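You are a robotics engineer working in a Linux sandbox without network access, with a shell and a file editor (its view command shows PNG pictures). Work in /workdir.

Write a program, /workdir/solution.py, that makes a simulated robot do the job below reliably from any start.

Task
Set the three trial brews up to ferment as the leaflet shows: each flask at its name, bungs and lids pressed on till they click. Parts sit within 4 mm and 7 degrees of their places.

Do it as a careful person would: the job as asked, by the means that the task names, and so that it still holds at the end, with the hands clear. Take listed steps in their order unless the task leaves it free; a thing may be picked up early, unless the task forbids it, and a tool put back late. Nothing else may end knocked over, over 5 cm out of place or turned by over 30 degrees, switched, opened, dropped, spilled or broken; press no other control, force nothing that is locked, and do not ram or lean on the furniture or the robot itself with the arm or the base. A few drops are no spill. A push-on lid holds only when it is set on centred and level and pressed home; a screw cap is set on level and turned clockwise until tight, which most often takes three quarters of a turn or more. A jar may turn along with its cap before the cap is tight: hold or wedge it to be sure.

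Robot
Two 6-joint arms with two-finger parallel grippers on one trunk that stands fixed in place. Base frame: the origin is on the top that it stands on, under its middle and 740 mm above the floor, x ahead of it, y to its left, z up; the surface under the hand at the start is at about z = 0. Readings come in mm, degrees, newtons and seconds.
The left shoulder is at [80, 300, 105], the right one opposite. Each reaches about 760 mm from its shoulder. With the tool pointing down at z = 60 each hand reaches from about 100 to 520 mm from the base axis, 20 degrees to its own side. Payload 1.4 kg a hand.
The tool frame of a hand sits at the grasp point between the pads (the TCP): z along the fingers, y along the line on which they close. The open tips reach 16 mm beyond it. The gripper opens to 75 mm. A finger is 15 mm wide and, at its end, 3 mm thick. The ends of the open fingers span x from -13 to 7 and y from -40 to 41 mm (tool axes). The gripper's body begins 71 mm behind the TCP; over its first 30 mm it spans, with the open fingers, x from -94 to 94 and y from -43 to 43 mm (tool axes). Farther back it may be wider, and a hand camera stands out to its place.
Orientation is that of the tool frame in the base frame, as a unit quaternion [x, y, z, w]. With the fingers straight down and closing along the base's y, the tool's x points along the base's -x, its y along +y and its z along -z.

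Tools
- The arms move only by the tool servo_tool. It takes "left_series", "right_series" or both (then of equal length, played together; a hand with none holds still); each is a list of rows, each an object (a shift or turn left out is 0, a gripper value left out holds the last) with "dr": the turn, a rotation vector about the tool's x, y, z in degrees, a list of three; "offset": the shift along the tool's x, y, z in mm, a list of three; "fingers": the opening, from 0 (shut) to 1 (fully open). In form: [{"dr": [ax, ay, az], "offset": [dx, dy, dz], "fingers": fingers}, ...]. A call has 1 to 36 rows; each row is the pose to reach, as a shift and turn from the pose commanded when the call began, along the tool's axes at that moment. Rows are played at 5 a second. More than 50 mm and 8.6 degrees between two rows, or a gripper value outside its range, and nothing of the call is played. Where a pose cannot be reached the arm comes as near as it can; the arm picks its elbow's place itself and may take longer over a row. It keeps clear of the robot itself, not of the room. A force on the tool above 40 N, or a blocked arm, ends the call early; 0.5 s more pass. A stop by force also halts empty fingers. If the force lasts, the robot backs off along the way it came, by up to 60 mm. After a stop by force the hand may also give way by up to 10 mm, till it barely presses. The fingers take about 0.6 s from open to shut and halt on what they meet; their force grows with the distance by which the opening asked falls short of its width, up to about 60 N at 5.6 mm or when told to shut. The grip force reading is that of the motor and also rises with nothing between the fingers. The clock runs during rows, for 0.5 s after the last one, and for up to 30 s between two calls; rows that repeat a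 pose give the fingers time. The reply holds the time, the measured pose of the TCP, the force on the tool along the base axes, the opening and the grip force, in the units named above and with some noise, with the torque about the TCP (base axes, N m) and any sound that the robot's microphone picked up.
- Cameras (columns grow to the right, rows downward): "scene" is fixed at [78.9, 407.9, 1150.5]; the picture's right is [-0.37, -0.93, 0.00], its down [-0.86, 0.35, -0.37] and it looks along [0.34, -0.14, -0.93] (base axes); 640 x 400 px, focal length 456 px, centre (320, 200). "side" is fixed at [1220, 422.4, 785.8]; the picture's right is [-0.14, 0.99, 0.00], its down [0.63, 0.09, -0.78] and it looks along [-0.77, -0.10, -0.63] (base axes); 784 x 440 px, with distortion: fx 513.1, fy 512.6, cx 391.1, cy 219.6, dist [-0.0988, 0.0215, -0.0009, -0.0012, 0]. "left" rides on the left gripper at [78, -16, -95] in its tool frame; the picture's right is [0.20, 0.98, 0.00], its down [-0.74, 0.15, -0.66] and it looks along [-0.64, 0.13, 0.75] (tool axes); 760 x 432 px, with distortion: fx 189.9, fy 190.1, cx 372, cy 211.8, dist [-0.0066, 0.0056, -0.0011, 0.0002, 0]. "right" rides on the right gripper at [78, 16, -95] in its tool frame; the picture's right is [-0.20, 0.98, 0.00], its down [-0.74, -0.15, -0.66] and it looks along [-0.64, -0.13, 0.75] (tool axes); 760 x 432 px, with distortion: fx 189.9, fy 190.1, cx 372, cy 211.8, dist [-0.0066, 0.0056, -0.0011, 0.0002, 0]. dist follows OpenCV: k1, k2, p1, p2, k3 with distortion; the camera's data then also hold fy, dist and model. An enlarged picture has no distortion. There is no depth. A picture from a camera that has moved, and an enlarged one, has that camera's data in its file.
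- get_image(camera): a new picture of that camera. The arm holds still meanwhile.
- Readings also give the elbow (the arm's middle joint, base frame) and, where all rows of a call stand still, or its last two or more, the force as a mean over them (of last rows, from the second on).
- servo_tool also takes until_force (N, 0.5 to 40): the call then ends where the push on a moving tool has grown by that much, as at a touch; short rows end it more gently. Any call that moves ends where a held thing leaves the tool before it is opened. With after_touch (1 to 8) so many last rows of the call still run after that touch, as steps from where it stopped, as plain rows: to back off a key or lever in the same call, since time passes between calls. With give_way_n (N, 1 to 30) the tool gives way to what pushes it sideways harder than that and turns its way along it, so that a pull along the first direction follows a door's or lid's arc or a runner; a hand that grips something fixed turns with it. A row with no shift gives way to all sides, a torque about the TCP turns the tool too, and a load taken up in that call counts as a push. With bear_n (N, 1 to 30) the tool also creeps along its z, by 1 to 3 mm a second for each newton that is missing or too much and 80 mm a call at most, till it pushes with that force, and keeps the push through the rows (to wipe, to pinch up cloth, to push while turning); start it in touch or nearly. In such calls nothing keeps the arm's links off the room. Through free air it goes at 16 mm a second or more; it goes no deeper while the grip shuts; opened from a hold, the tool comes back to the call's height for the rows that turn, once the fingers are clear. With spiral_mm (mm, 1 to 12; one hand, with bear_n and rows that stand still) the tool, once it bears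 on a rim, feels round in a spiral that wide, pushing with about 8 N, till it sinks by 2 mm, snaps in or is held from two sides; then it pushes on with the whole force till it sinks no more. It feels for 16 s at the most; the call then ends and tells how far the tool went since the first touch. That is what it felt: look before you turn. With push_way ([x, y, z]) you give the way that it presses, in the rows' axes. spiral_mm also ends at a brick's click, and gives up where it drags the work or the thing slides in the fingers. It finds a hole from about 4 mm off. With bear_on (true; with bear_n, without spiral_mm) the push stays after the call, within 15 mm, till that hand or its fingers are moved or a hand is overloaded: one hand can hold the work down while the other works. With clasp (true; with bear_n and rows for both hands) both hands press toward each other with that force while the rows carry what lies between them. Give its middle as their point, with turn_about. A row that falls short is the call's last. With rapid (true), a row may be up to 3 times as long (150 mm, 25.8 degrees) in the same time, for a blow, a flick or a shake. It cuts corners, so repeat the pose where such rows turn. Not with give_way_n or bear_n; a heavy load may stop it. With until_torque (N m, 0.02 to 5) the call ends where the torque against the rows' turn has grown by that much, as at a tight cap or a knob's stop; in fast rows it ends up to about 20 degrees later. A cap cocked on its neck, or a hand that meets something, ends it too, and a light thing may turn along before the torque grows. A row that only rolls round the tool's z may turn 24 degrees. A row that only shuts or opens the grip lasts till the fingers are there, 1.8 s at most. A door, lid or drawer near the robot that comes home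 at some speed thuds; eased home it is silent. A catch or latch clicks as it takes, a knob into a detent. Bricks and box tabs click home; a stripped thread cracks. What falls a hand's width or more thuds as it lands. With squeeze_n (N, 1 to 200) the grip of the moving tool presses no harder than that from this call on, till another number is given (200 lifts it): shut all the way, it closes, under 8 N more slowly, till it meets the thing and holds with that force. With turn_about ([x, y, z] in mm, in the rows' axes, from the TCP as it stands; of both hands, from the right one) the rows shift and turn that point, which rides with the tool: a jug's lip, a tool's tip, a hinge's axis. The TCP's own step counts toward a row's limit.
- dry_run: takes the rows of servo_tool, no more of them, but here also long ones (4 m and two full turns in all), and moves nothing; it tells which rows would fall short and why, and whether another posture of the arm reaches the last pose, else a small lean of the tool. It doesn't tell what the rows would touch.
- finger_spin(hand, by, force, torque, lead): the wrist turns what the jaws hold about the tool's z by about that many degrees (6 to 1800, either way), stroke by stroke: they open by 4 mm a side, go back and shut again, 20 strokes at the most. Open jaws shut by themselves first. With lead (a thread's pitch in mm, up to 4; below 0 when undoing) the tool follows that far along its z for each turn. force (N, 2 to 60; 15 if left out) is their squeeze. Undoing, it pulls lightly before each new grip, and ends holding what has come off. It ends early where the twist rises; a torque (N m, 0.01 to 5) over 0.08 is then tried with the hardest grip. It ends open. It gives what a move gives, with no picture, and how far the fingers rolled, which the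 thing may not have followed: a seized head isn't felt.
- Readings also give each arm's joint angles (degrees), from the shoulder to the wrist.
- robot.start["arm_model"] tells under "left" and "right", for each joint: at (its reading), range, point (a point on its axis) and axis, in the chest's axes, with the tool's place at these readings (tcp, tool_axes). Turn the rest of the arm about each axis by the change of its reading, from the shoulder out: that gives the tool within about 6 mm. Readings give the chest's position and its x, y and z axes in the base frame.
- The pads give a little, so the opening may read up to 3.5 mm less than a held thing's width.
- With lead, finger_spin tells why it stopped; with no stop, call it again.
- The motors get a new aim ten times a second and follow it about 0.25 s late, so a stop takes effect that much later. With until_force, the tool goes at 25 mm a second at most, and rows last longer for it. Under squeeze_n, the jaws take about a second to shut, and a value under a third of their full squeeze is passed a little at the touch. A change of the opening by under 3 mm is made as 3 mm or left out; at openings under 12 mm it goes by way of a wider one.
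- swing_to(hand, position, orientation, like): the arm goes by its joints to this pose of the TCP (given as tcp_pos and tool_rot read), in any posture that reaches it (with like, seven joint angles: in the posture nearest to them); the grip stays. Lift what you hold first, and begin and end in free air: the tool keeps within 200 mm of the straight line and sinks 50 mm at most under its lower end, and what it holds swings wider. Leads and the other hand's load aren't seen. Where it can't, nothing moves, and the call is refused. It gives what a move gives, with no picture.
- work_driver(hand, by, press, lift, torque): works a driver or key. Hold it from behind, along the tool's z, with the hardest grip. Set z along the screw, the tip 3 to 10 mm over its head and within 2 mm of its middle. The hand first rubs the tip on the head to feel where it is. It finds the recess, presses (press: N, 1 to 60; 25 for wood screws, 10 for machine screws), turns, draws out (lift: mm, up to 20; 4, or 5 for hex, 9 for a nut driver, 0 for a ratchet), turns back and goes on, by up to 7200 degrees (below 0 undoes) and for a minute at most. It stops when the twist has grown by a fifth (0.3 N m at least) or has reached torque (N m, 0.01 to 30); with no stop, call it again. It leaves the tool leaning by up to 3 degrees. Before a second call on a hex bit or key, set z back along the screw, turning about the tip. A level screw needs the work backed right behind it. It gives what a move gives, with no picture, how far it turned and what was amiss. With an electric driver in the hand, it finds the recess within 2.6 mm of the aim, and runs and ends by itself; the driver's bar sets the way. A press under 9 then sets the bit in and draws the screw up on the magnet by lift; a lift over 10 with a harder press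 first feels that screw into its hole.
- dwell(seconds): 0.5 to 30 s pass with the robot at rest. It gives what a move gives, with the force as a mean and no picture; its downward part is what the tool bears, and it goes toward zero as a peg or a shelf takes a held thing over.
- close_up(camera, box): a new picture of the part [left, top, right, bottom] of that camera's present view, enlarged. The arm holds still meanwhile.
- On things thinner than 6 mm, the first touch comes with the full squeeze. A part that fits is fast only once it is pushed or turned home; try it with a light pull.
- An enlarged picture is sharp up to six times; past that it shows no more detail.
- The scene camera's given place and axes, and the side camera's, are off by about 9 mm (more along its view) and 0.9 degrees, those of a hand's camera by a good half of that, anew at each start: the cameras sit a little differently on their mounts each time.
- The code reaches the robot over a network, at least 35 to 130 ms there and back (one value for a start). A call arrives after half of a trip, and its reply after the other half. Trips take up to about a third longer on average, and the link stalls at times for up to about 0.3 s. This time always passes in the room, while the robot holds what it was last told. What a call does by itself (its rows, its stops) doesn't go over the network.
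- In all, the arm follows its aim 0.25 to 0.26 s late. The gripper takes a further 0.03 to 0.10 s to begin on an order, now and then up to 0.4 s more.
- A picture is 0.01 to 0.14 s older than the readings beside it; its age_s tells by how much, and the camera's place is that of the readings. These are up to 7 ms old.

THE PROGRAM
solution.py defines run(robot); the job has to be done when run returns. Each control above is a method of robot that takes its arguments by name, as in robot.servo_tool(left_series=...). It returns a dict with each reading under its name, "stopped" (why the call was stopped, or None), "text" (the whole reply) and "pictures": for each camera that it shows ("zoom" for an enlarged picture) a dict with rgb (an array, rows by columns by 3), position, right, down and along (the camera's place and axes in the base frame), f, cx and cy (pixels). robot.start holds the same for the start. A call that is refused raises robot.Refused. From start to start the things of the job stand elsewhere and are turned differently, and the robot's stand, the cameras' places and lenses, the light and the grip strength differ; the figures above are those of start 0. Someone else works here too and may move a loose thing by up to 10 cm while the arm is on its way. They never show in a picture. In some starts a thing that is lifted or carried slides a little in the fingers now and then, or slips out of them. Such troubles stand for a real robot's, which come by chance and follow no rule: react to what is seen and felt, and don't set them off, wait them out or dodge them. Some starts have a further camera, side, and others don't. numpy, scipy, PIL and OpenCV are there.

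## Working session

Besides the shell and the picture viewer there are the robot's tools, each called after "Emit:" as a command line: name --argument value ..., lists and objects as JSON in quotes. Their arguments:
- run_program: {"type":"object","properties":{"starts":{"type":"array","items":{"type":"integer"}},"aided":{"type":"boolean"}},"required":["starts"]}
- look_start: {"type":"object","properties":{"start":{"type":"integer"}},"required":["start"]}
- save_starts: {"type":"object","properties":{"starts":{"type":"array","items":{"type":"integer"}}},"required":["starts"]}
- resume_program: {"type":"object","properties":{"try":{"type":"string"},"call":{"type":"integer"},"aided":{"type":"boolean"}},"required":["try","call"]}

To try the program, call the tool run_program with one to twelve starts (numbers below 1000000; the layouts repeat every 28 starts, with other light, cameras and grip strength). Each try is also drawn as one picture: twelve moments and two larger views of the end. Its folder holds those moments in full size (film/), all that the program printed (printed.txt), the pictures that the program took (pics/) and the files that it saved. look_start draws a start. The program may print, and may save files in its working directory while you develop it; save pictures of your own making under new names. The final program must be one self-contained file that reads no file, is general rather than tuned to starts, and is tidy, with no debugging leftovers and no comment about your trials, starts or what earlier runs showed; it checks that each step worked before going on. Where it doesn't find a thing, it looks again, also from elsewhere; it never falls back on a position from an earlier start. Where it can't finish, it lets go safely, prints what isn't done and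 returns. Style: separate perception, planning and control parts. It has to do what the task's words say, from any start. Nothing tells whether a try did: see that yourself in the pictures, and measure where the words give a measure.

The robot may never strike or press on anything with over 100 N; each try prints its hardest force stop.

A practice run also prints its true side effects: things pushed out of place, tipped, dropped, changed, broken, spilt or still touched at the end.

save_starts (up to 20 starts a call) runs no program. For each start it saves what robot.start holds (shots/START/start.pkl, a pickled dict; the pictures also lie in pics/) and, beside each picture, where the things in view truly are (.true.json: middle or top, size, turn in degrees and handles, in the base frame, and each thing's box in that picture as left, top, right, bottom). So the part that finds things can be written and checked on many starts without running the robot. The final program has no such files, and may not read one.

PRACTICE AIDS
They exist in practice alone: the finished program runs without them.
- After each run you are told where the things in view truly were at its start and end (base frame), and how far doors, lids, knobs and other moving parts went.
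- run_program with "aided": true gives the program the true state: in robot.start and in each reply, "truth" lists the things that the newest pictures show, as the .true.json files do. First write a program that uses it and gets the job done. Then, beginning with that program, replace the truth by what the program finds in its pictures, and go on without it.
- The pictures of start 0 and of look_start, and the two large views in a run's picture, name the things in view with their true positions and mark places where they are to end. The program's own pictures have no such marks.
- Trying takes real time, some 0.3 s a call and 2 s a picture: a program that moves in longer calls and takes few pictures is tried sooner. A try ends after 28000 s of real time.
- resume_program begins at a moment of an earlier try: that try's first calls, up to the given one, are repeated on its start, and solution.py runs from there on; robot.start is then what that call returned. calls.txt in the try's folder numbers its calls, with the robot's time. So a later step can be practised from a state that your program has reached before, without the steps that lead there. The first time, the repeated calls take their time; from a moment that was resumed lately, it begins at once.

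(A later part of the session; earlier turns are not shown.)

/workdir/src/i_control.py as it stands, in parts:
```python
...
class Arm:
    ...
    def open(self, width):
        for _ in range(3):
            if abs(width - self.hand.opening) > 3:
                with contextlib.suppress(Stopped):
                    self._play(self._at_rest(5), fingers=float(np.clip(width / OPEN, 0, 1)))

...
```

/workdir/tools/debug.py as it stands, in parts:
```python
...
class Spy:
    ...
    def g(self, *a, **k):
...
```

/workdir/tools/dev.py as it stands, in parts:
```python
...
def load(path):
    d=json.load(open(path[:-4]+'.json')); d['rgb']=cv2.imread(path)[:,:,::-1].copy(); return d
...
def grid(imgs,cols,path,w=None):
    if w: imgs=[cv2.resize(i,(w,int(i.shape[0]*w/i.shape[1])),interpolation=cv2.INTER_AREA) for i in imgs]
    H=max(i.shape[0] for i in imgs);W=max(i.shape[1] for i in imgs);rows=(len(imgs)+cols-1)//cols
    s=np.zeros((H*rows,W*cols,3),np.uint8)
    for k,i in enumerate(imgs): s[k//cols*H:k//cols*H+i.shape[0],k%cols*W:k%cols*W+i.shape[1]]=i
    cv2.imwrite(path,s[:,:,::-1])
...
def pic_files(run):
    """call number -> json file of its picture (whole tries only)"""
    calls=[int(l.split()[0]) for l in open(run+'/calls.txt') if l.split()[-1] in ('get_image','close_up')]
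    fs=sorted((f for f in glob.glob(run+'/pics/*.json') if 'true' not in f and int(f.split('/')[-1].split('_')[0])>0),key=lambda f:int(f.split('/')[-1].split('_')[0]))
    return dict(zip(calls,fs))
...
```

```bash
cd /workdir; cat src/e_eyes.py; sed -n 1,272p src/f_find.py
```

```text
# ======================================================================================
# PERCEPTION: taking pictures and reading things from them
# ======================================================================================

class Camera(Body):
    """A fixed camera, or one that rides on a hand."""

    def __init__(self, name, data, hand):
        self.lens = Picture(data)
        self.balance = np.ones(3)
        carrier = np.eye(4) if hand is None else hand.kinematics.forward(hand.read)
        super().__init__(name, inverse(carrier) @ self.lens.pose, hand)

    def sees(self, points):
        return self.lens.contains(apply(inverse(self.pose), points))

    def box_round(self, points, margin):
        """The part of the view that holds these points, with a margin in mm; None if it has none of them."""
        points = apply(inverse(self.pose), points)
        points = points[points[:, 2] > 15]
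        if not self.lens.contains(points).any():
            return None
        pixels, pad = self.lens.project(points), margin * self.lens.focal / points[:, 2:]
        low, high = np.maximum((pixels - pad).min(0), 0), np.minimum((pixels + pad).max(0), self.lens.size)
        half = np.maximum(high - low, self.lens.size / 6) / 2
        middle = np.clip((low + high) / 2, half, self.lens.size - half)
        return [int(v) for v in (*(middle - half), *(middle + half))]


class Group:
    """Several bodies as one shape, in the axes of the first."""

    def __init__(self, bodies, hidden):
        self.bodies, self.hidden = bodies, hidden
        self.poses = [inverse(bodies[0].pose) @ body.pose for body in bodies]

    def outline(self, eye):
        parts = []
        for body, pose in zip(self.bodies, self.poses):
            part = body.shape.outline(apply(inverse(pose), eye))
            part = part.pick(part.seen & ~self.hidden(body, apply(body.pose, part.points)))
            parts.append(Outline(apply(pose, part.points), part.tangents @ pose[:3, :3].T,
                                 part.inward @ pose[:3, :3].T, part.inner, part.outer, True))
        return Outline.join(parts)


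class Eyes:
    """Takes pictures and feeds what they show into the world's filter."""

    GOOD = 0.42          # the share of a thing's edges that must be found
    # The same for a thing that is just where it is expected.
    ENOUGH = {"bung": 0.46, "float": 0.48, "lid": 0.35, "tube": 0.36, **dict.fromkeys(VESSELS, 0.32)}

    def __init__(self, link, world):
        self.link, self.world = link, world
        self.rng = np.random.default_rng(0)
        self.cameras = {}
        for name in link.start["pictures"]:
            hand, data = world.hands.get(name), link.call("get_image", camera=name)["pictures"][name]
            doubt = spread((3, 3, 6), 0.5) if hand else spread((6, 6, 12), 0.8)
            self.cameras[name] = world.add(Camera(name, data, hand), doubt)
        self.fixed = [camera for camera in self.cameras.values() if camera.parent is None]
        self.overhead = min(self.fixed, key=lambda camera: camera.pose[2, 2])

    def take(self, camera, box=None):
        if box is None:
            data = self.link.call("get_image", camera=camera.kind)["pictures"][camera.kind]
        else:
            data = self.link.call("close_up", camera=camera.kind, box=box)["pictures"]["zoom"]
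        return Picture(data, camera.balance)

    # ---------------------------------------------------------------- what hides what

    def robot_parts(self, camera):
        """The robot as hulls and balls, less what lies round this camera."""
        hulls, balls = list(MAST), []
        for hand in self.world.hands.values():
            pose = hand.pose
            hulls += [hull.moved(pose) for hull in finger_hulls(hand.opening) + [GRIPPER_BODY]]
            hulls += foot_hulls(hand.kinematics)
            balls.append(hand.balls(hand.posture))
            if camera.parent is not hand:
                own = camera_balls(hand.kinematics)
                balls.append(np.c_[apply(pose, own[:, :3]), own[:, 3]])
        return hulls, np.concatenate(balls)

    def hidden_test(self, camera, ignore=()):
        """A function that tells which points of a body the camera can't see for other things."""
        eye = camera.pose[:3, 3]
        robot_hulls, balls = self.robot_parts(camera)
        things = {thing: thing.hulls() for thing in self.world.things if thing not in ignore}
        margin = 0.5 if camera.parent else 3.0

        def hidden(body, points):
            length = np.linalg.norm(points - eye, axis=1)
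            rays = (points - eye) / length[:, None]
            along = np.clip(rays @ (balls[:, :3] - eye).T, 0, length[:, None])
            out = (np.linalg.norm(eye + along[..., None] * rays[:, None] - balls[:, :3], axis=2) < balls[:, 3]).any(1)
            for hull in robot_hulls:
                out |= hull.hides(points, eye, margin)
            floor = points[:, 2].min(initial=eye[2]) + 2.5
            for thing, hulls in things.items():
                touching = body is not None and (thing is body.parent or thing.parent is body)
                for hull in hulls:
                    if thing is not body and hull.corners[:, 2].max() > floor:
                        out |= hull.hides(points, eye, -0.3 if touching else 1.0)
            return out

        return hidden

    def in_view(self, camera, body, ignore=()):
        """The share of a body's edges that the camera would see now."""
        outline = body.shape.outline(apply(inverse(body.pose), camera.pose[:3, 3]))
        points = apply(body.pose, outline.points[outline.seen])
        return np.mean(camera.sees(points) & ~self.hidden_test(camera, ignore)(body, points)) if len(points) else 0

    # ---------------------------------------------------------------- measuring

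    def sight(self, camera, picture, body, shape=None, slack=spread(0.4, 0.4)):
        """Fits a body to a picture, without believing it yet."""
        expected, _ = self.world.relation(body, camera)
        covariance = self.world.doubt(body, camera) + np.diag(slack ** 2)
        test, pose = self.hidden_test(camera), camera.pose

        def hidden(points):
            return np.zeros(len(points), bool) if shape else test(body, apply(pose, points))

        fits = [EdgeFit(picture, looks, expected, covariance, hidden, self.rng).best()
                for looks in ([shape] if shape else body.looks)]
        return max(filter(None, fits), key=lambda fit: fit.quality, default=None)

    def believe(self, camera, body, sighting, floor=None):
        """Takes a sighting in, with the errors that a picture has beyond its noise."""
        middle = np.zeros(3) if body.shape is None else body.shape.middle
        ray = apply(inverse(sighting.pose), np.zeros(3)) - middle
        errors = np.diag((spread(0.15, 0.35) if floor is None else floor) ** 2)
        errors[:3, :3] += np.outer(ray, ray) * 0.003 ** 2
        about_middle = adjoint(frame(middle))
        errors = about_middle @ errors @ about_middle.T
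        information = np.linalg.solve(np.eye(6) + sighting.information @ errors, sighting.information)
        return self.world.observe(body, camera, sighting.pose, information, sighting.twist, limit=6.5)

    def measure(self, camera, picture, body):
        """Measures a body where it is thought to be, if it shows plainly."""
        sighting = self.sight(camera, picture, body)
        return sighting is not None and sighting.quality > 0.5 and self.believe(camera, body, sighting)

    def track(self, camera, picture, body):
        """Measures a body that may have shifted a little since it was last seen."""
        near = self.sight(camera, picture, body)
        far = self.sight(camera, picture, body, slack=np.maximum(body.slack, spread(2.5, 1)))
        known, enough = near.quality if near else 0, self.ENOUGH.get(body.kind, self.GOOD)
        best = far.quality if far else 0
        if body.held and body.parent is camera.parent and known < min(max(best - 0.08, 0.45), 0.6):
            if self._find_slid(camera, body, max(known + 0.08, best + 0.04, enough, self.GOOD)):
                return True
        if known > max(enough, best - 0.08) and self.believe(camera, body, near):
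            return True
        if best < max(enough, self.GOOD):
            return False
        self.world.loosen(body, body.slack)
        if camera.parent is not None and not body.held:
            self.world.shake(camera.parent)
        return self.believe(camera, body, far)

    def _find_slid(self, camera, body, least):
        """Looks whether a held thing has slid down between the pads, or swung about the line on which they close."""
        was, tool = body.local, body.parent.pose
        guesses = [frame(-depth * tool[2, :3] * (1, 0, 1), turn(1, angle * DEG)) @ was
                   for depth in (0, 8, 16, 24) for angle in (-14, 0, 14)]
        corners = np.concatenate([apply(tool @ guess, body.shape.corners) for guess in guesses])
        picture, fits = self.close_up(camera, [body], corners), []
        for body.local in guesses:
            fits.append(self.sight(camera, picture, body, slack=spread(3, 5)))
        body.local, best = was, max(filter(None, fits), key=lambda fit: fit.quality, default=None)
        if best is None or best.quality < least:
            return False
        self.world.reset(body, camera.local @ best.pose, body.parent, body.slack)
        return self.believe(camera, body, best)

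    def close_up(self, camera, bodies, points=None):
        """A picture that just holds these bodies, or these points on them."""
        if points is None:
            points = np.concatenate([apply(body.pose, body.shape.corners) for body in bodies])
        doubt = max(np.sqrt(np.diag(self.world.doubt(body, camera))[:3].max()) for body in bodies)
        box = camera.box_round(points, 5 + 2.5 * doubt)
        return None if box is None else self.take(camera, box)

    def look(self, camera, bodies):
        """Measures in one close-up those of the bodies that are in view; gives those that were seen."""
        bodies = [body for body in bodies if self.in_view(camera, body) > 0.15]
        picture = self.close_up(camera, bodies) if bodies else None
        return [body for body in bodies if picture is not None and self.track(camera, picture, body)]

    def look_round(self, camera, picture):
        """Measures the things that stand in the camera's whole view, which calibrates it and its arm."""
        eye = camera.pose[:3, 3]
        near = [thing for thing in self.world.things if thing.kind != "leaflet" and not thing.held
                and thing.shape.size / np.linalg.norm(apply(thing.pose, thing.shape.middle) - eye) > 0.1
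                and self.in_view(camera, thing) > 0.3]
        near.sort(key=lambda thing: -thing.shape.size)
        if near and np.diag(self.world.doubt(near[0], camera))[3:].max() > DEG ** 2:
            sighting = self.sight(camera, picture, near[0], Group(near, self.hidden_test(camera)))
            if sighting is None or sighting.quality < 0.35:
                return []
            self.believe(camera, near[0], sighting, spread(3, 0.7))
        return [thing for thing in near if self.measure(camera, picture, thing)]

    def sees_float(self, camera, cup):
        """Whether a float shows in a cup's mouth; None if the camera can't look in."""
        if not self.look(camera, [cup]):
            return None
        eye, top = apply(inverse(cup.pose), camera.pose[:3, 3]), FLOAT_SEAT[2] + SHAPES["float"].height
        points = np.vstack([ring(2, top), ring(5, top)])
        at_rim = points + (eye - points) * (cup.shape.height - top) / (eye[2] - top)
        points = apply(cup.pose, points[np.hypot(at_rim[:, 0], at_rim[:, 1]) < 12])
        lids = [thing for thing in self.world.things if thing.parent is cup]
        points = points[~self.hidden_test(camera, lids)(cup, points)]
        if len(points) < 5:
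            return None
        picture = self.close_up(camera, [cup])
        colours = picture.colours(picture.project(apply(inverse(camera.pose), points))[None])
        return bool(likeness(colours, MATERIAL_INDEX["yellow"]).mean() > 0.4)

    # ---------------------------------------------------------------- setting the cameras up

    def balance_colours(self, camera, picture):
        """Takes out the camera's colour cast, judging by the bench between the robot's feet and ahead."""
        points = self.rng.uniform((60, -350, 0), (560, 500, 0), (4000, 3))
        points = points[camera.sees(points)]
        points = points[~self.hidden_test(camera)(None, points)] if self.world.things else points
        if len(points) < 50:
            return
        colours = picture.colours(picture.project(apply(inverse(camera.pose), points))[None])[0]
        bench = np.array(MATERIALS["table"][0], float)
        miss = np.linalg.norm(chroma(colours) - chroma(bench), axis=1)
        colour = np.median(colours[miss <= np.percentile(miss, 40)], axis=0)
        for _ in range(3):
            colour = np.median(colours[np.linalg.norm(chroma(colours) - chroma(colour), axis=1) < 0.04], axis=0)
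        gain = bench / colour
        camera.balance = camera.balance * np.clip(gain / gain.mean(), 0.75, 1.33)

    def find_fingers(self, camera):
        """Measures how a hand camera sits, from the open fingers in its picture."""
        hand, shape = camera.parent, open_fingers_shape()
        picture = self.take(camera, camera.box_round(apply(hand.pose, shape.corners), 10))
        expected, _ = self.world.relation(hand, camera)
        sighting = EdgeFit(picture, shape, expected, self.world.doubt(hand, camera),
                           lambda points: np.zeros(len(points), bool), self.rng).best()
        if sighting is not None and sighting.quality > 0.55:
            self.believe(camera, hand, sighting, spread(0.5, 0.8))


# ======================================================================================
# PERCEPTION: finding things whose place isn't known
# ======================================================================================

def rim(half_length, half_width, height):
    """Points round a level rectangle."""
    sides = [(x, s * half_width, height) for x in np.linspace(-half_length, half_length, 9) for s in (-1, 1)]
    ends = [(s * half_length, y, height) for y in np.linspace(-0.7, 0.7, 4) * half_width for s in (-1, 1)]
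    return np.array(sides + ends)


class Marks:
    """Points in a thing that show its colour, and points just beside it. A round thing's x faces the camera."""

    def __init__(self, material, inside, beside, brightness=(0, 9), oblong=False, bench=0.8):
        """brightness: the least and the most, as a share of the bench's; bench: how much it counts beside it."""
        self.material, self.inside, self.beside = MATERIAL_INDEX[material], np.vstack(inside), np.vstack(beside)
        self.brightness, self.oblong, self.bench = brightness, oblong, bench
< truncated lines 272-276 >
... 45, 130), rim(203, 1, 257)],
                     [rim(222, 110, 0), rim(222, 50, 130), rim(210, 0, 282)], (0.4, 9), oblong=True, bench=0),
    "stand": Marks("dark", [rim(192, 30, 20), rim(192, 52, 12)], [rim(216, 72, 12)], (0, 1.15), oblong=True),
    "holder": Marks("wood", [rim(92, 28, 24), rim(60, 28, 10)], [rim(118, 52, 16)], oblong=True),
    "water": Marks("blue", [ring(15, 114), ring(22, 112)], [ring(36, 110, 14)]),
    **{name: Marks(name, [ring(34, 98, 7, 0.4), ring(34, 88, 7, 0.4), ring(7, 152, 6)],
                   [ring(48, 10, 8, 0.5), ring(48, 115, 8, 0.5) * (-1, 1, 1)], (0.4 * (name != "plum"), 9), bench=0.9)
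       for name in BREWS},
    "bung": Marks("red", [ring(10, 27), ring(16, 24)], [ring(29, 20, 14)]),
    "lid": Marks("green", [ring(7, 10), ring(17, 9)], [ring(29, 6, 14)]),
    "float": Marks("yellow", [ring(6, 8, 5), ring(6, 17, 5), ring(6, 26, 5)], [ring(21, 15, 14)]),
}


class Scan:
    """Looks through a whole picture for the colours of things that stand on the bench."""

    AREA = np.stack(np.meshgrid(np.arange(-150, 1050, 7.0), np.arange(-850, 950, 7.0), 0), -1)[:, :, 0]

    def __init__(self, eyes, camera, ignore=()):
        """Leaves out the robot, and the known things but for those to ignore."""
        self.picture, self.rng = eyes.take(camera), eyes.rng
        self.to_camera, self.eye = inverse(camera.pose), camera.pose[:3, 3]
        self.smooth = cv2.GaussianBlur(self.picture.rgb, (0, 0), 0.6)
        self.bench = likeness(self.smooth, MATERIAL_INDEX["table"])
        brightness = self.smooth.sum(-1)
        self.brightness = brightness / np.median(brightness[self.bench >= min(0.9, self.bench.max())])
        self.covered = np.zeros(brightness.shape, np.uint8)
        hulls, balls = eyes.robot_parts(camera)
        ball = np.vstack([ring(1, 0), ring(0.7, 0.7), ring(0.7, -0.7)])
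        for x, y, z, radius in balls:
            self.cover(apply(self.to_camera, radius * ball + (x, y, z)))
        for hull in hulls + [hull for thing in eyes.world.things if thing not in ignore for hull in thing.hulls()]:
            self.cover(apply(self.to_camera, hull.corners))
        self.area = self._bench_area()
        self.tree = KDTree(self.area[:, :2])

    def _bench_area(self):
        """The points of the grid that lie on the bench, in view and not at its very edge."""
        points = apply(self.to_camera, self.AREA)
        in_view = self.picture.contains(points)
        hue = chroma(self.picture.colours(self.picture.project(points), self.smooth))
        bare = in_view & (np.linalg.norm(hue - MATERIAL_CHROMA[MATERIAL_INDEX["table"]], axis=-1) < 0.04)
        bare = cv2.morphologyEx(np.uint8(bare), cv2.MORPH_OPEN, np.ones((7, 7)), borderValue=0)
        _, labels, stats, _ = cv2.connectedComponentsWithStats(bare)
        sizes = stats[labels, cv2.CC_STAT_AREA] * bare
        bench = np.zeros_like(bare)
        if sizes.any():
            cv2.fillConvexPoly(bench, cv2.convexHull(cv2.findNonZero(np.uint8(sizes > 0.15 * sizes.max()))), 1)
        return self.AREA[in_view & (cv2.erode(bench, np.ones((5, 5))) > 0)]

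    def cover(self, corners):
        """Leaves out a convex solid, given in the camera's axes."""
        if corners[:, 2].min() > 15:
            cv2.fillConvexPoly(self.covered, cv2.convexHull(np.int32(self.picture.project(corners).round())), 1)

    def _maps(self, marks):
        """For each pixel: how well it suits the thing, how well its surroundings, and whether it is seen."""
        own = likeness(self.smooth, marks.material) ** 2
        own *= (self.brightness > marks.brightness[0]) & (self.brightness < marks.brightness[1])
        maps = np.dstack([own, (1 - marks.bench * (1 - self.bench)) * (1 - own), np.ones_like(own)])
        maps[self.covered > 0] = maps[[0, -1]] = maps[:, [0, -1]] = 0
        return np.float32(maps)

    def _sample(self, maps, points, spots):
        """The means of the maps over points, for each spot (x, y, yaw)."""
        placed = np.einsum("nij,mj->nmi", turn(2, spots[:, 2]), points) + spots[:, None] * (1, 1, 0)
        return self.picture.colours(self.picture.project(apply(self.to_camera, placed)), maps).mean(1)

    def _scores(self, maps, marks, spots):
        if not marks.oblong:
            spots[:, 2] = np.arctan2(self.eye[1] - spots[:, 1], self.eye[0] - spots[:, 0])
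        inside, beside = self._sample(maps, marks.inside, spots), self._sample(maps, marks.beside, spots)
        scores = inside[:, 0] / (0.3 + 0.7 * inside[:, 2]) * beside[:, 1] / (0.2 + 0.8 * beside[:, 2])
        return scores * np.isfinite(self.tree.query(spots[:, :2], distance_upper_bound=0.4 * marks.radius + 8)[0])

    def candidates(self, kind, most):
        """The likeliest poses of a kind of thing, in the camera's axes and best first."""
        marks = MARKS[kind]
        maps = self._maps(marks)
        if not len(self.area):
            return []
        seeds = self.area[self._sample(maps, np.array([(0, 0, marks.inside[:, 2].mean())]), self.area)[:, 0] > 0.3]
        if not len(seeds):
            return []
        scatter = np.array([0.3 * marks.radius + 3, 0.3 * marks.radius + 3, 0.5])
        spots = self.rng.choice(seeds, min(8 * len(seeds), 20000 if marks.oblong else 5000))
        spots[:, 2] = self.rng.uniform(0, np.pi, len(spots))
        spots += turn(2, spots[:, 2])[..., 0] * marks.radius * self.rng.uniform(-0.8, 0.8, (len(spots), 1))
        for shrink in (1, 0.6, 0.35, 0.2, 0.1, 0.05, 0):
            scores = self._scores(maps, marks, spots)
            leaders = self._apart(spots, scores, 0.5 * marks.radius + 10, 2 * most + 8)
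            best, best_scores = spots[leaders], scores[leaders]
            spots = np.repeat(best, 150 if marks.oblong else 30, axis=0)
            spots = np.vstack([best, spots + shrink * scatter * self.rng.standard_normal(spots.shape)])
        return [self.to_camera @ upright((*best[k, :2], 0), best[k, 2])
                for k in self._apart(best, best_scores, marks.radius + 12, most) if best_scores[k] > 0.12]

    @staticmethod
    def _apart(spots, scores, apart, most):
        kept, scores = [], scores.copy()
        while len(kept) < most and scores.max() > -1:
            kept.append(int(scores.argmax()))
            scores[np.linalg.norm(spots[:, :2] - spots[kept[-1], :2], axis=1) < apart] = -2
        return kept


class Finder:
    """Puts the things of the job into the world, and finds those again that have left their place."""

    COUNTS = {"stand": 1, "holder": 1, "bung": 3, "lid": 2, "float": 2, "water": 1, "leaflet": 1,
              "plum": 1, "cider": 1, "ginger": 1, "cup": 2, "tube": 1}
    ON_BENCH = spread((60, 60, 0.3), (0.1, 0.1, 30))

    def __init__(self, eyes):
        self.eyes, self.world = eyes, eyes.world

    def missing(self):
        return [kind for kind, count in self.COUNTS.items() if len(self.world.all(kind)) < count]

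    def doubt_holder(self):
        """If what stands in the holder wasn't found, the holder may have been mistaken: it is forgotten."""
        if {"cup", "tube"} & set(self.missing()):
            self.world.things = [thing for thing in self.world.things if thing.root.kind != "holder"]

    def search(self, camera, least_view):
        """Adds those of the missing things of which the camera shows at least some share."""
        scan = Scan(self.eyes, camera)
        for kind in filter(self._wanted, self.COUNTS):
            for seen in scan.candidates(kind, self.COUNTS[kind] + 3):
                if not self._wanted(kind):
                    break
                found, sighting = self._confirm(camera, kind, camera.pose @ seen, least_view)
                if found in self.missing():
                    thing = self.world.add(Body(found, frame()), self.ON_BENCH)
                    self.world.things.append(thing)
                    self._stand_at(thing, camera, sighting)
                    for hull in thing.shape.hulls:
                        scan.cover(apply(sighting.pose, hull.corners))
        if self.world.all("holder"):
            self._search_holder(camera, self.world.one("holder"))

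    def _wanted(self, kind):
        """Whether to look for a kind's colour. From above, any flask may be as pale as the ginger beer."""
        return kind in MARKS and bool({kind, *BREWS * (kind == "ginger")} & set(self.missing()))

    def _colours(self, camera, picture, points, thing=None, ignore=()):
        """The colours of those points of a thing that nothing else hides."""
        shown = camera.sees(points) & ~self.eyes.hidden_test(camera, ignore)(thing, points)
        return picture.colours(picture.project(apply(inverse(camera.pose), points))[None])[0, shown]

    def _brew(self, camera, picture, pose, ignore):
        """What a flask holds. Glass and label are as pale as ginger beer, so that is the one with no strong colour."""
        points = apply(pose, np.vstack([ring(r, z, 20) for r in (8, 20, 30) for z in range(15, 125, 5)]))
        colours = self._colours(camera, picture, points, ignore=ignore)
        counts = {name: np.sum(likeness(colours, MATERIAL_INDEX[name]) > 0.6) for name in BREWS}
        counts["ginger"] = 0.04 * len(colours)
        return max(counts, key=counts.get) if len(colours) > 0.3 * len(points) else None

    def _faded(self, camera, picture, thing):
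        """Whether a thing's colour is missing where the picture should show it."""
        marks, pose = MARKS[thing.kind], thing.pose
        x, y, z = camera.pose[:3, 3] - pose[:3, 3]
        points = apply(pose if marks.oblong else upright(pose[:3, 3], np.arctan2(y, x)), marks.inside)
        colours = self._colours(camera, picture, points, thing)
        return (len(colours) > 0.6 * len(points) and marks.radius * picture.focal[0] > 2 * np.linalg.norm((x, y, z))
                and likeness(colours, marks.material).mean() < 0.35)

    def strayed(self, camera, picture):
        """The things on the bench that seem to have left their places."""
        return [thing for thing in self.world.things if thing.parent is None and thing.kind in MARKS
                and thing.kind != "leaflet" and self._faded(camera, picture, thing)]

    def trace(self, thing, camera):
        """Looks for a thing where it was, then on what it stood on wherever that is now, and then on the bench."""
        if thing.parent is not None and not self.eyes.look(camera, [thing.root]):
            self.find_again(thing.root, camera)
        return bool(self.eyes.look(camera, [thing])) or self.find_again(thing, camera)

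    def find_again(self, thing, camera):
        """Looks for a thing on the bench, beginning near where it was."""
        if thing.kind not in MARKS:
            return False
        riders = [other for other in self.world.things if thing in (other, other.root)]
        if MARKS[thing.kind].oblong and self.eyes.in_view(camera, thing, riders) < 0.8:
            return False          # with an end hidden, it may only seem to have slid along
        scan, looks = Scan(self.eyes, camera, riders), {thing.kind, "ginger" if thing.kind in BREWS else thing.kind}
        found = [camera.pose @ seen for kind in looks for seen in scan.candidates(kind, 4)]
        for pose in sorted(found, key=lambda pose: np.linalg.norm(pose[:2, 3] - thing.pose[:2, 3])):
            kind, sighting = self._confirm(camera, thing.kind, pose, 0.4, riders)
            if kind == thing.kind:
                self._stand_at(thing, camera, sighting)
                return True
        return False

    def _stand_at(self, thing, camera, sighting):
        pose = camera.pose @ sighting.pose
        self.world.reset(thing, upright(pose[:3, 3] * (1, 1, 0), yaw_of(pose)), None, self.ON_BENCH)
        self.eyes.believe(camera, thing, sighting)

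    def _occupied(self, kind, pose, ignore=()):
        foot = apply(pose, SHAPES[kind].middle * (1, 1, 0) + (0, 0, 6))
        return any(hull.distance(foot) < 0 for thing in self.world.things if thing not in ignore
                   and thing.kind != "leaflet" for hull in thing.hulls())

    def _fit(self, camera, picture, kind, pose, sigmas, ignore=()):
        hidden, view = self.eyes.hidden_test(camera, ignore), camera.pose
        return EdgeFit(picture, SHAPES[kind], inverse(view) @ pose, np.diag(sigmas ** 2),
                       lambda points: hidden(None, apply(view, points)), self.eyes.rng).best()

    def _confirm(self, camera, kind, pose, least_view, ignore=()):
        """What a close-up shows where a kind of thing seems to stand: its kind and sighting, or (None, None)."""
        slack = 4 + 0.1 * MARKS[kind].radius
        box = camera.box_round(apply(pose, SHAPES[kind].corners), 3 * slack)
        if (box is None or self._occupied(kind, pose, ignore)
                or self.eyes.in_view(camera, Body(kind, pose), ignore) < least_view):
            return None, None
        picture, sigmas = self.eyes.take(camera, box), spread((slack, slack, 10), (1.2, 1.2, 4))
        if kind in BREWS:
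            kind = self._brew(camera, picture, pose, ignore)
            if kind is None:
                return None, None
        fits = [self._fit(camera, picture, kind, pose @ upright((0, 0, 0), yaw), sigmas, ignore)
                for yaw in ((0, np.pi) if MARKS[kind].oblong else (0,))]
        fits = [(kind, sighting) for sighting in fits if sighting and sighting.quality > Eyes.GOOD
                and not self._occupied(kind, camera.pose @ sighting.pose, ignore)
                and (kind not in BREWS or kind == self._brew(camera, picture, camera.pose @ sighting.pose, ignore))]
        return max(fits, key=lambda fit: fit[1].quality, default=(None, None))

    def _search_holder(self, camera, holder):
        """The cups stand in their seats, and the tube in its socket, turned any way."""
        wanted = [("cup", [upright(seat)]) for seat in CUP_SEATS]
        wanted.append(("tube", [upright(TUBE_SEAT, yaw) for yaw in np.arange(12) * np.pi / 6]))
        for kind, guesses in wanted:
            if any(np.linalg.norm(thing.local[:3, 3] - guesses[0][:3, 3]) < 20 for thing in self.world.all(kind)):
                continue
            corners = np.concatenate([apply(holder.pose @ guess, SHAPES[kind].corners) for guess in guesses])
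            picture = self.eyes.close_up(camera, [holder], corners)
            if picture is None:
                continue
            fits = [self._fit(camera, picture, kind, holder.pose @ guess, spread(2.5, (1.5, 1.5, 12)))
                    for guess in guesses]
            best = max(filter(None, fits), key=lambda fit: fit.quality * min(fit.count, 70), default=None)
            if best is not None and best.quality > Eyes.GOOD:
                local = upright(guesses[0][:3, 3], yaw_of(inverse(holder.pose) @ camera.pose @ best.pose))
                thing = self.world.add(Body(kind, local, holder), spread((0.7, 0.7, 0.5), (1, 1, 5)))
                self.world.things.append(thing)
                self.eyes.believe(camera, thing, best)
```

```bash
cd /workdir; ls runs/077_start102 | head -40; cut -c1-130 runs/077_start102/log.txt | grep -v "round\| miss \| bear " | sed -n '/checkpoint 654/,$p' | head -70
```

```text
calls.txt
ck_213.pkl
ck_308.pkl
ck_371.pkl
ck_428.pkl
ck_46.pkl
ck_476.pkl
ck_565.pkl
ck_609.pkl
ck_654.pkl
ck_99.pkl
film
film.png
log.txt
moves.pkl
pics
printed.txt
solution.py
== checkpoint 654 placed 9 real 1825 wait 1729
[654 t702] place float:pl float:ci
 chose ('float', 'plum') 0.36 [164.5 189.4]
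 [654 t702] park R 1.22
 [654 t702] take L float h-96/p35 on cup
  strayed left [('holder', array([306., -70.]))]
  [659] left holder NO 32/30 at [305.9 -70.4  -0.1] tilt 0.0
  [661] fit holder [304. -71.] (0.43, 81)
  [661] fit holder [304. -71.] (0.55, 80)
  again scene holder True [305.6 -69.4]
  strayed left [('holder', array([304., -69.]))]
  [664] left holder NO 15/14 at [304.4 -68.7   0. ] tilt 0.0
  [666] fit holder [303. -70.] (0.44, 81)
  [666] fit holder [303. -70.] (0.53, 81)
  again scene holder True [304.4 -68.7]
  [667] left float 58/58 at [163.  191.5   0.1] tilt 0.1
  [670] left float NO 39/38 at [163.  191.5   0.1] tilt 0.1
  FAIL take the float isn't where it was
[670 t718] recover the float isn't where it was
 [671 t721] find float
  again scene float False [163.  191.5]
  [674] fit float [404. 713.] (0.08, 75)
  [675] fit float [411. 740.] (0.28, 75)
  again right float False [163.  191.5]
  [676] left float 60/59 at [162.9 191.6   0.1] tilt 0.1
[676 t721] place float:pl float:ci
 chose ('float', 'plum') 0.36 [162.9 191.6]
 [676 t721] park R 1.22
 [676 t721] take L float h-99/p35 on cup
  strayed left [('holder', array([303., -68.]))]
  [679] left holder NO 14/14 at [303.5 -67.7   0. ] tilt 0.0
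  [681] fit holder [302. -69.] (0.43, 81)
  [681] fit holder [302. -69.] (0.53, 81)
  again scene holder True [303.5 -67.6]
  strayed left [('holder', array([303., -67.]))]
  [684] left holder NO 5/6 at [302.8 -67.    0. ] tilt 0.0
  [686] fit holder [301. -68.] (0.42, 79)
  [686] fit holder [301. -68.] (0.55, 80)
  again scene holder True [302.8 -66.9]
  [687] left float 60/59 at [161.9 193.4   0.1] tilt 0.1
  [690] left float NO 42/42 at [161.9 193.4   0.1] tilt 0.1
  FAIL take the float isn't where it was
[690 t731] recover the float isn't where it was
 [691 t734] find float
  again scene float False [161.9 193.4]
  [694] fit float [408. 728.] (0.14, 75)
  again right float False [161.9 193.4]
  [695] left float 61/61 at [161.4 193.6   0.2] tilt 0.1
[695 t734] place float:pl float:ci
 chose ('float', 'plum') 0.3 [161.4 193.6]
 [695 t734] park R 1.22
 [695 t734] take L float h-111/p35 on cup
  strayed left [('holder', array([302., -67.]))]
  [698] left holder NO 6/6 at [301.6 -66.7   0. ] tilt 0.0
  [700] fit holder [300. -68.] (0.44, 82)
  [700] fit holder [300. -68.] (0.54, 81)
  again scene holder True [301.6 -66.7]
  strayed left [('holder', array([302., -67.]))]
  [703] left holder NO 19/16 at [301.9 -66.5   0. ] tilt 0.0
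  [705] fit holder [300. -68.] (0.45, 81)
  [705] fit holder [300. -68.] (0.55, 81)
  again scene holder True [301.9 -66.5]
  [706] left float 65/64 at [161.7 194.    0.1] tilt 0.2
  [709] left float NO 43/43 at [161.7 194.    0.1] tilt 0.2
  FAIL take the float isn't where it was
[709 t744] recover the float isn't where it was
 [710 t747] find float
  again scene float False [161.7 194. ]
  [713] fit float [412. 741.] (0.24, 75)
  again right float False [161.7 194. ]
```

```bash
cd /workdir; cat tools/dev.py | head -90; ls runs/077_start102/pics | sed -n '1,3p;$p'; ls runs/077_start102/pics | grep -E "^(65[5-9]|66|67[01])" 
```

```text
import sys,json,pickle,glob,time
exec(''.join(open(f).read() for f in sorted(glob.glob('/workdir/src/[a-y]_*.py'))))
np.set_printoptions(precision=2,suppress=True,linewidth=180)
def load(path):
    d=json.load(open(path[:-4]+'.json')); d['rgb']=cv2.imread(path)[:,:,::-1].copy(); return d
def draw(pic,items,scale=1,img=None):
    if img is None: img=cv2.resize(np.clip(pic.rgb,0,255).astype(np.uint8),None,fx=scale,fy=scale,interpolation=cv2.INTER_CUBIC)
    for shape,pose,col in items:
        if getattr(shape,'pieces',1):
            o=shape.outline(inverse(pose)[:3,3]); P=apply(pose,o.points[o.seen])
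        else: P=apply(pose,shape.corners)
        P=P[pic.contains(P)]
        for u in (pic.project(P)+.5)*scale-.5: cv2.circle(img,(int(u[0]*16),int(u[1]*16)),16 if getattr(shape,'pieces',1) else 64,col,-1,cv2.LINE_AA,4)
    return img
def grid(imgs,cols,path,w=None):
    if w: imgs=[cv2.resize(i,(w,int(i.shape[0]*w/i.shape[1])),interpolation=cv2.INTER_AREA) for i in imgs]
    H=max(i.shape[0] for i in imgs);W=max(i.shape[1] for i in imgs);rows=(len(imgs)+cols-1)//cols
    s=np.zeros((H*rows,W*cols,3),np.uint8)
    for k,i in enumerate(imgs): s[k//cols*H:k//cols*H+i.shape[0],k%cols*W:k%cols*W+i.shape[1]]=i
    cv2.imwrite(path,s[:,:,::-1])
KIND={'flask stand':'stand','cider flask':'cider','plum wine flask':'plum','ginger beer flask':'ginger','catch jar':'water','airlock cup':'cup','airlock float':'float','bored bung':'bung','airlock lid':'lid','airlock holder':'holder','blow-off tube':'tube','leaflet':'leaflet'}
def true_bodies(s):
    sys.path.insert(0,'/workdir/tools'); from truth import things
    out=[]
    for t in things(s):
        k=KIND[t['name']]; y=t['yaw']*DEG; p=np.array([*t['centre'][:2],t['foot_top_z'][0]])
        if k=='tube': y+=np.pi; p=p-46.3*np.array([np.cos(y),np.sin(y),0])
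        out.append((k,upright(p,y)))
    return out
class _U(pickle.Unpickler):
    def persistent_load(s, p): return None if p in ('robot','none') else SHAPES[p[6:]] if p[:6] == 'shape:' else globals()[p[6:]]
def checkpoint(path): return _U(open(path,'rb')).load()
def picture_at(run, job, side='left', which=-1):
    cam=job.eyes.cameras[side]; want=(cam.parent.kinematics.forward(cam.parent.read)@cam.local)[:3,3]
    fs=[f for f in sorted(glob.glob(run+'/pics/*zoom.json')) if np.linalg.norm(json.load(open(f))['position']-want)<.4]
    return Picture(load(fs[which][:-5]+'.png'),cam.balance), fs
def pic_of(run,n,job,side='left'):
    """the first close-up of the hand camera after move n"""
    k=Kinematics(side); cam=job.eyes.cameras[side]; m=[m for m in pickle.load(open(f'{run}/moves.pkl','rb')) if m['n']<=n and m['side']==side][-1]
    J={f:json.load(open(f))['position'] for f in sorted(glob.glob(f'{run}/pics/*zoom.json'))}; want=(k.forward(m['read'])@cam.local)[:3,3]
    f=min(J,key=lambda f:np.linalg.norm(J[f]-want)); return Picture(load(f[:-5]+'.png'),cam.balance),m,f
def pic_files(run):
    """call number -> json file of its picture (whole tries only)"""
    calls=[int(l.split()[0]) for l in open(run+'/calls.txt') if l.split()[-1] in ('get_image','close_up')]
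    fs=sorted((f for f in glob.glob(run+'/pics/*.json') if 'true' not in f and int(f.split('/')[-1].split('_')[0])>0),key=lambda f:int(f.split('/')[-1].split('_')[0]))
    return dict(zip(calls,fs))
def pic_at(run,n,balance=np.ones(3)): return Picture(load(pic_files(run)[n][:-5]+'.png'),balance)
000_left.json
000_left.png
000_right.json
844_scene.png
655_zoom.json
655_zoom.png
657_left.json
657_left.png
658_zoom.json
658_zoom.png
659_zoom.json
659_zoom.png
662_zoom.json
662_zoom.png
664_zoom.json
664_zoom.png
666_zoom.json
666_zoom.png
667_zoom.json
667_zoom.png
669_zoom.json
669_zoom.png
670_zoom.json
670_zoom.png
671_scene.json
671_scene.png
```

```bash
cd /workdir; cat > /tmp/v.py <<'E'
exec(open('tools/dev.py').read())
run='runs/077_start102'; P=pic_files(run)
ims=[load(P[n][:-5]+'.png')['rgb'] for n in (658,659,667,670,690,671) if n in P]
print([ (n,P.get(n)) for n in range(655,672)])
grid(ims,3,'/tmp/g.png',w=560)
E
python3 /tmp/v.py; sed -n '/^def _float/,/^$/p' src/b_shapes.py; grep -n "float" src/b_shapes.py src/h_grips.py
```

```text
[(655, None), (656, 'runs/077_start102/pics/696_scene.json'), (657, None), (658, 'runs/077_start102/pics/698_left.json'), (659, 'runs/077_start102/pics/699_zoom.json'), (660, 'runs/077_start102/pics/700_scene.json'), (661, 'runs/077_start102/pics/701_zoom.json'), (662, None), (663, 'runs/077_start102/pics/703_left.json'), (664, 'runs/077_start102/pics/704_zoom.json'), (665, 'runs/077_start102/pics/705_scene.json'), (666, 'runs/077_start102/pics/706_zoom.json'), (667, 'runs/077_start102/pics/707_zoom.json'), (668, None), (669, None), (670, 'runs/077_start102/pics/710_zoom.json'), (671, None)]
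src/b_shapes.py:38:        self.points = np.asarray(points, float)
src/b_shapes.py:57:        self.corners = np.asarray(corners, float)
src/b_shapes.py:111:        self.profile = np.array([row[:2] for row in rows], float)
src/b_shapes.py:197:        self.centre, self.half = np.array(centre, float), np.array([*half, 0.0])
src/b_shapes.py:214:        self.sizes = np.array([radius, span, top, bend, short_end], float)
src/b_shapes.py:239:        self.corners, self.inward, self.material = np.array(corners, float), inward, MATERIAL_INDEX[material]
src/b_shapes.py:315:    "float": Shape([Lathe([(0, 0, "yellow", ""), (10.5, 0, "yellow", "o|"), (10.5, 29, "yellow", "o"),
src/h_grips.py:49:    "float": Hold(28 * UP, 6, (-40, 75), 21, 20, setbacks=(4, 8)),
src/h_grips.py:135:def float_seat(cup):
src/h_grips.py:305:            raised = [holder_seat(self.world.one("holder"))] * (thing.kind in ("float", "lid") and not thing.parent)
```

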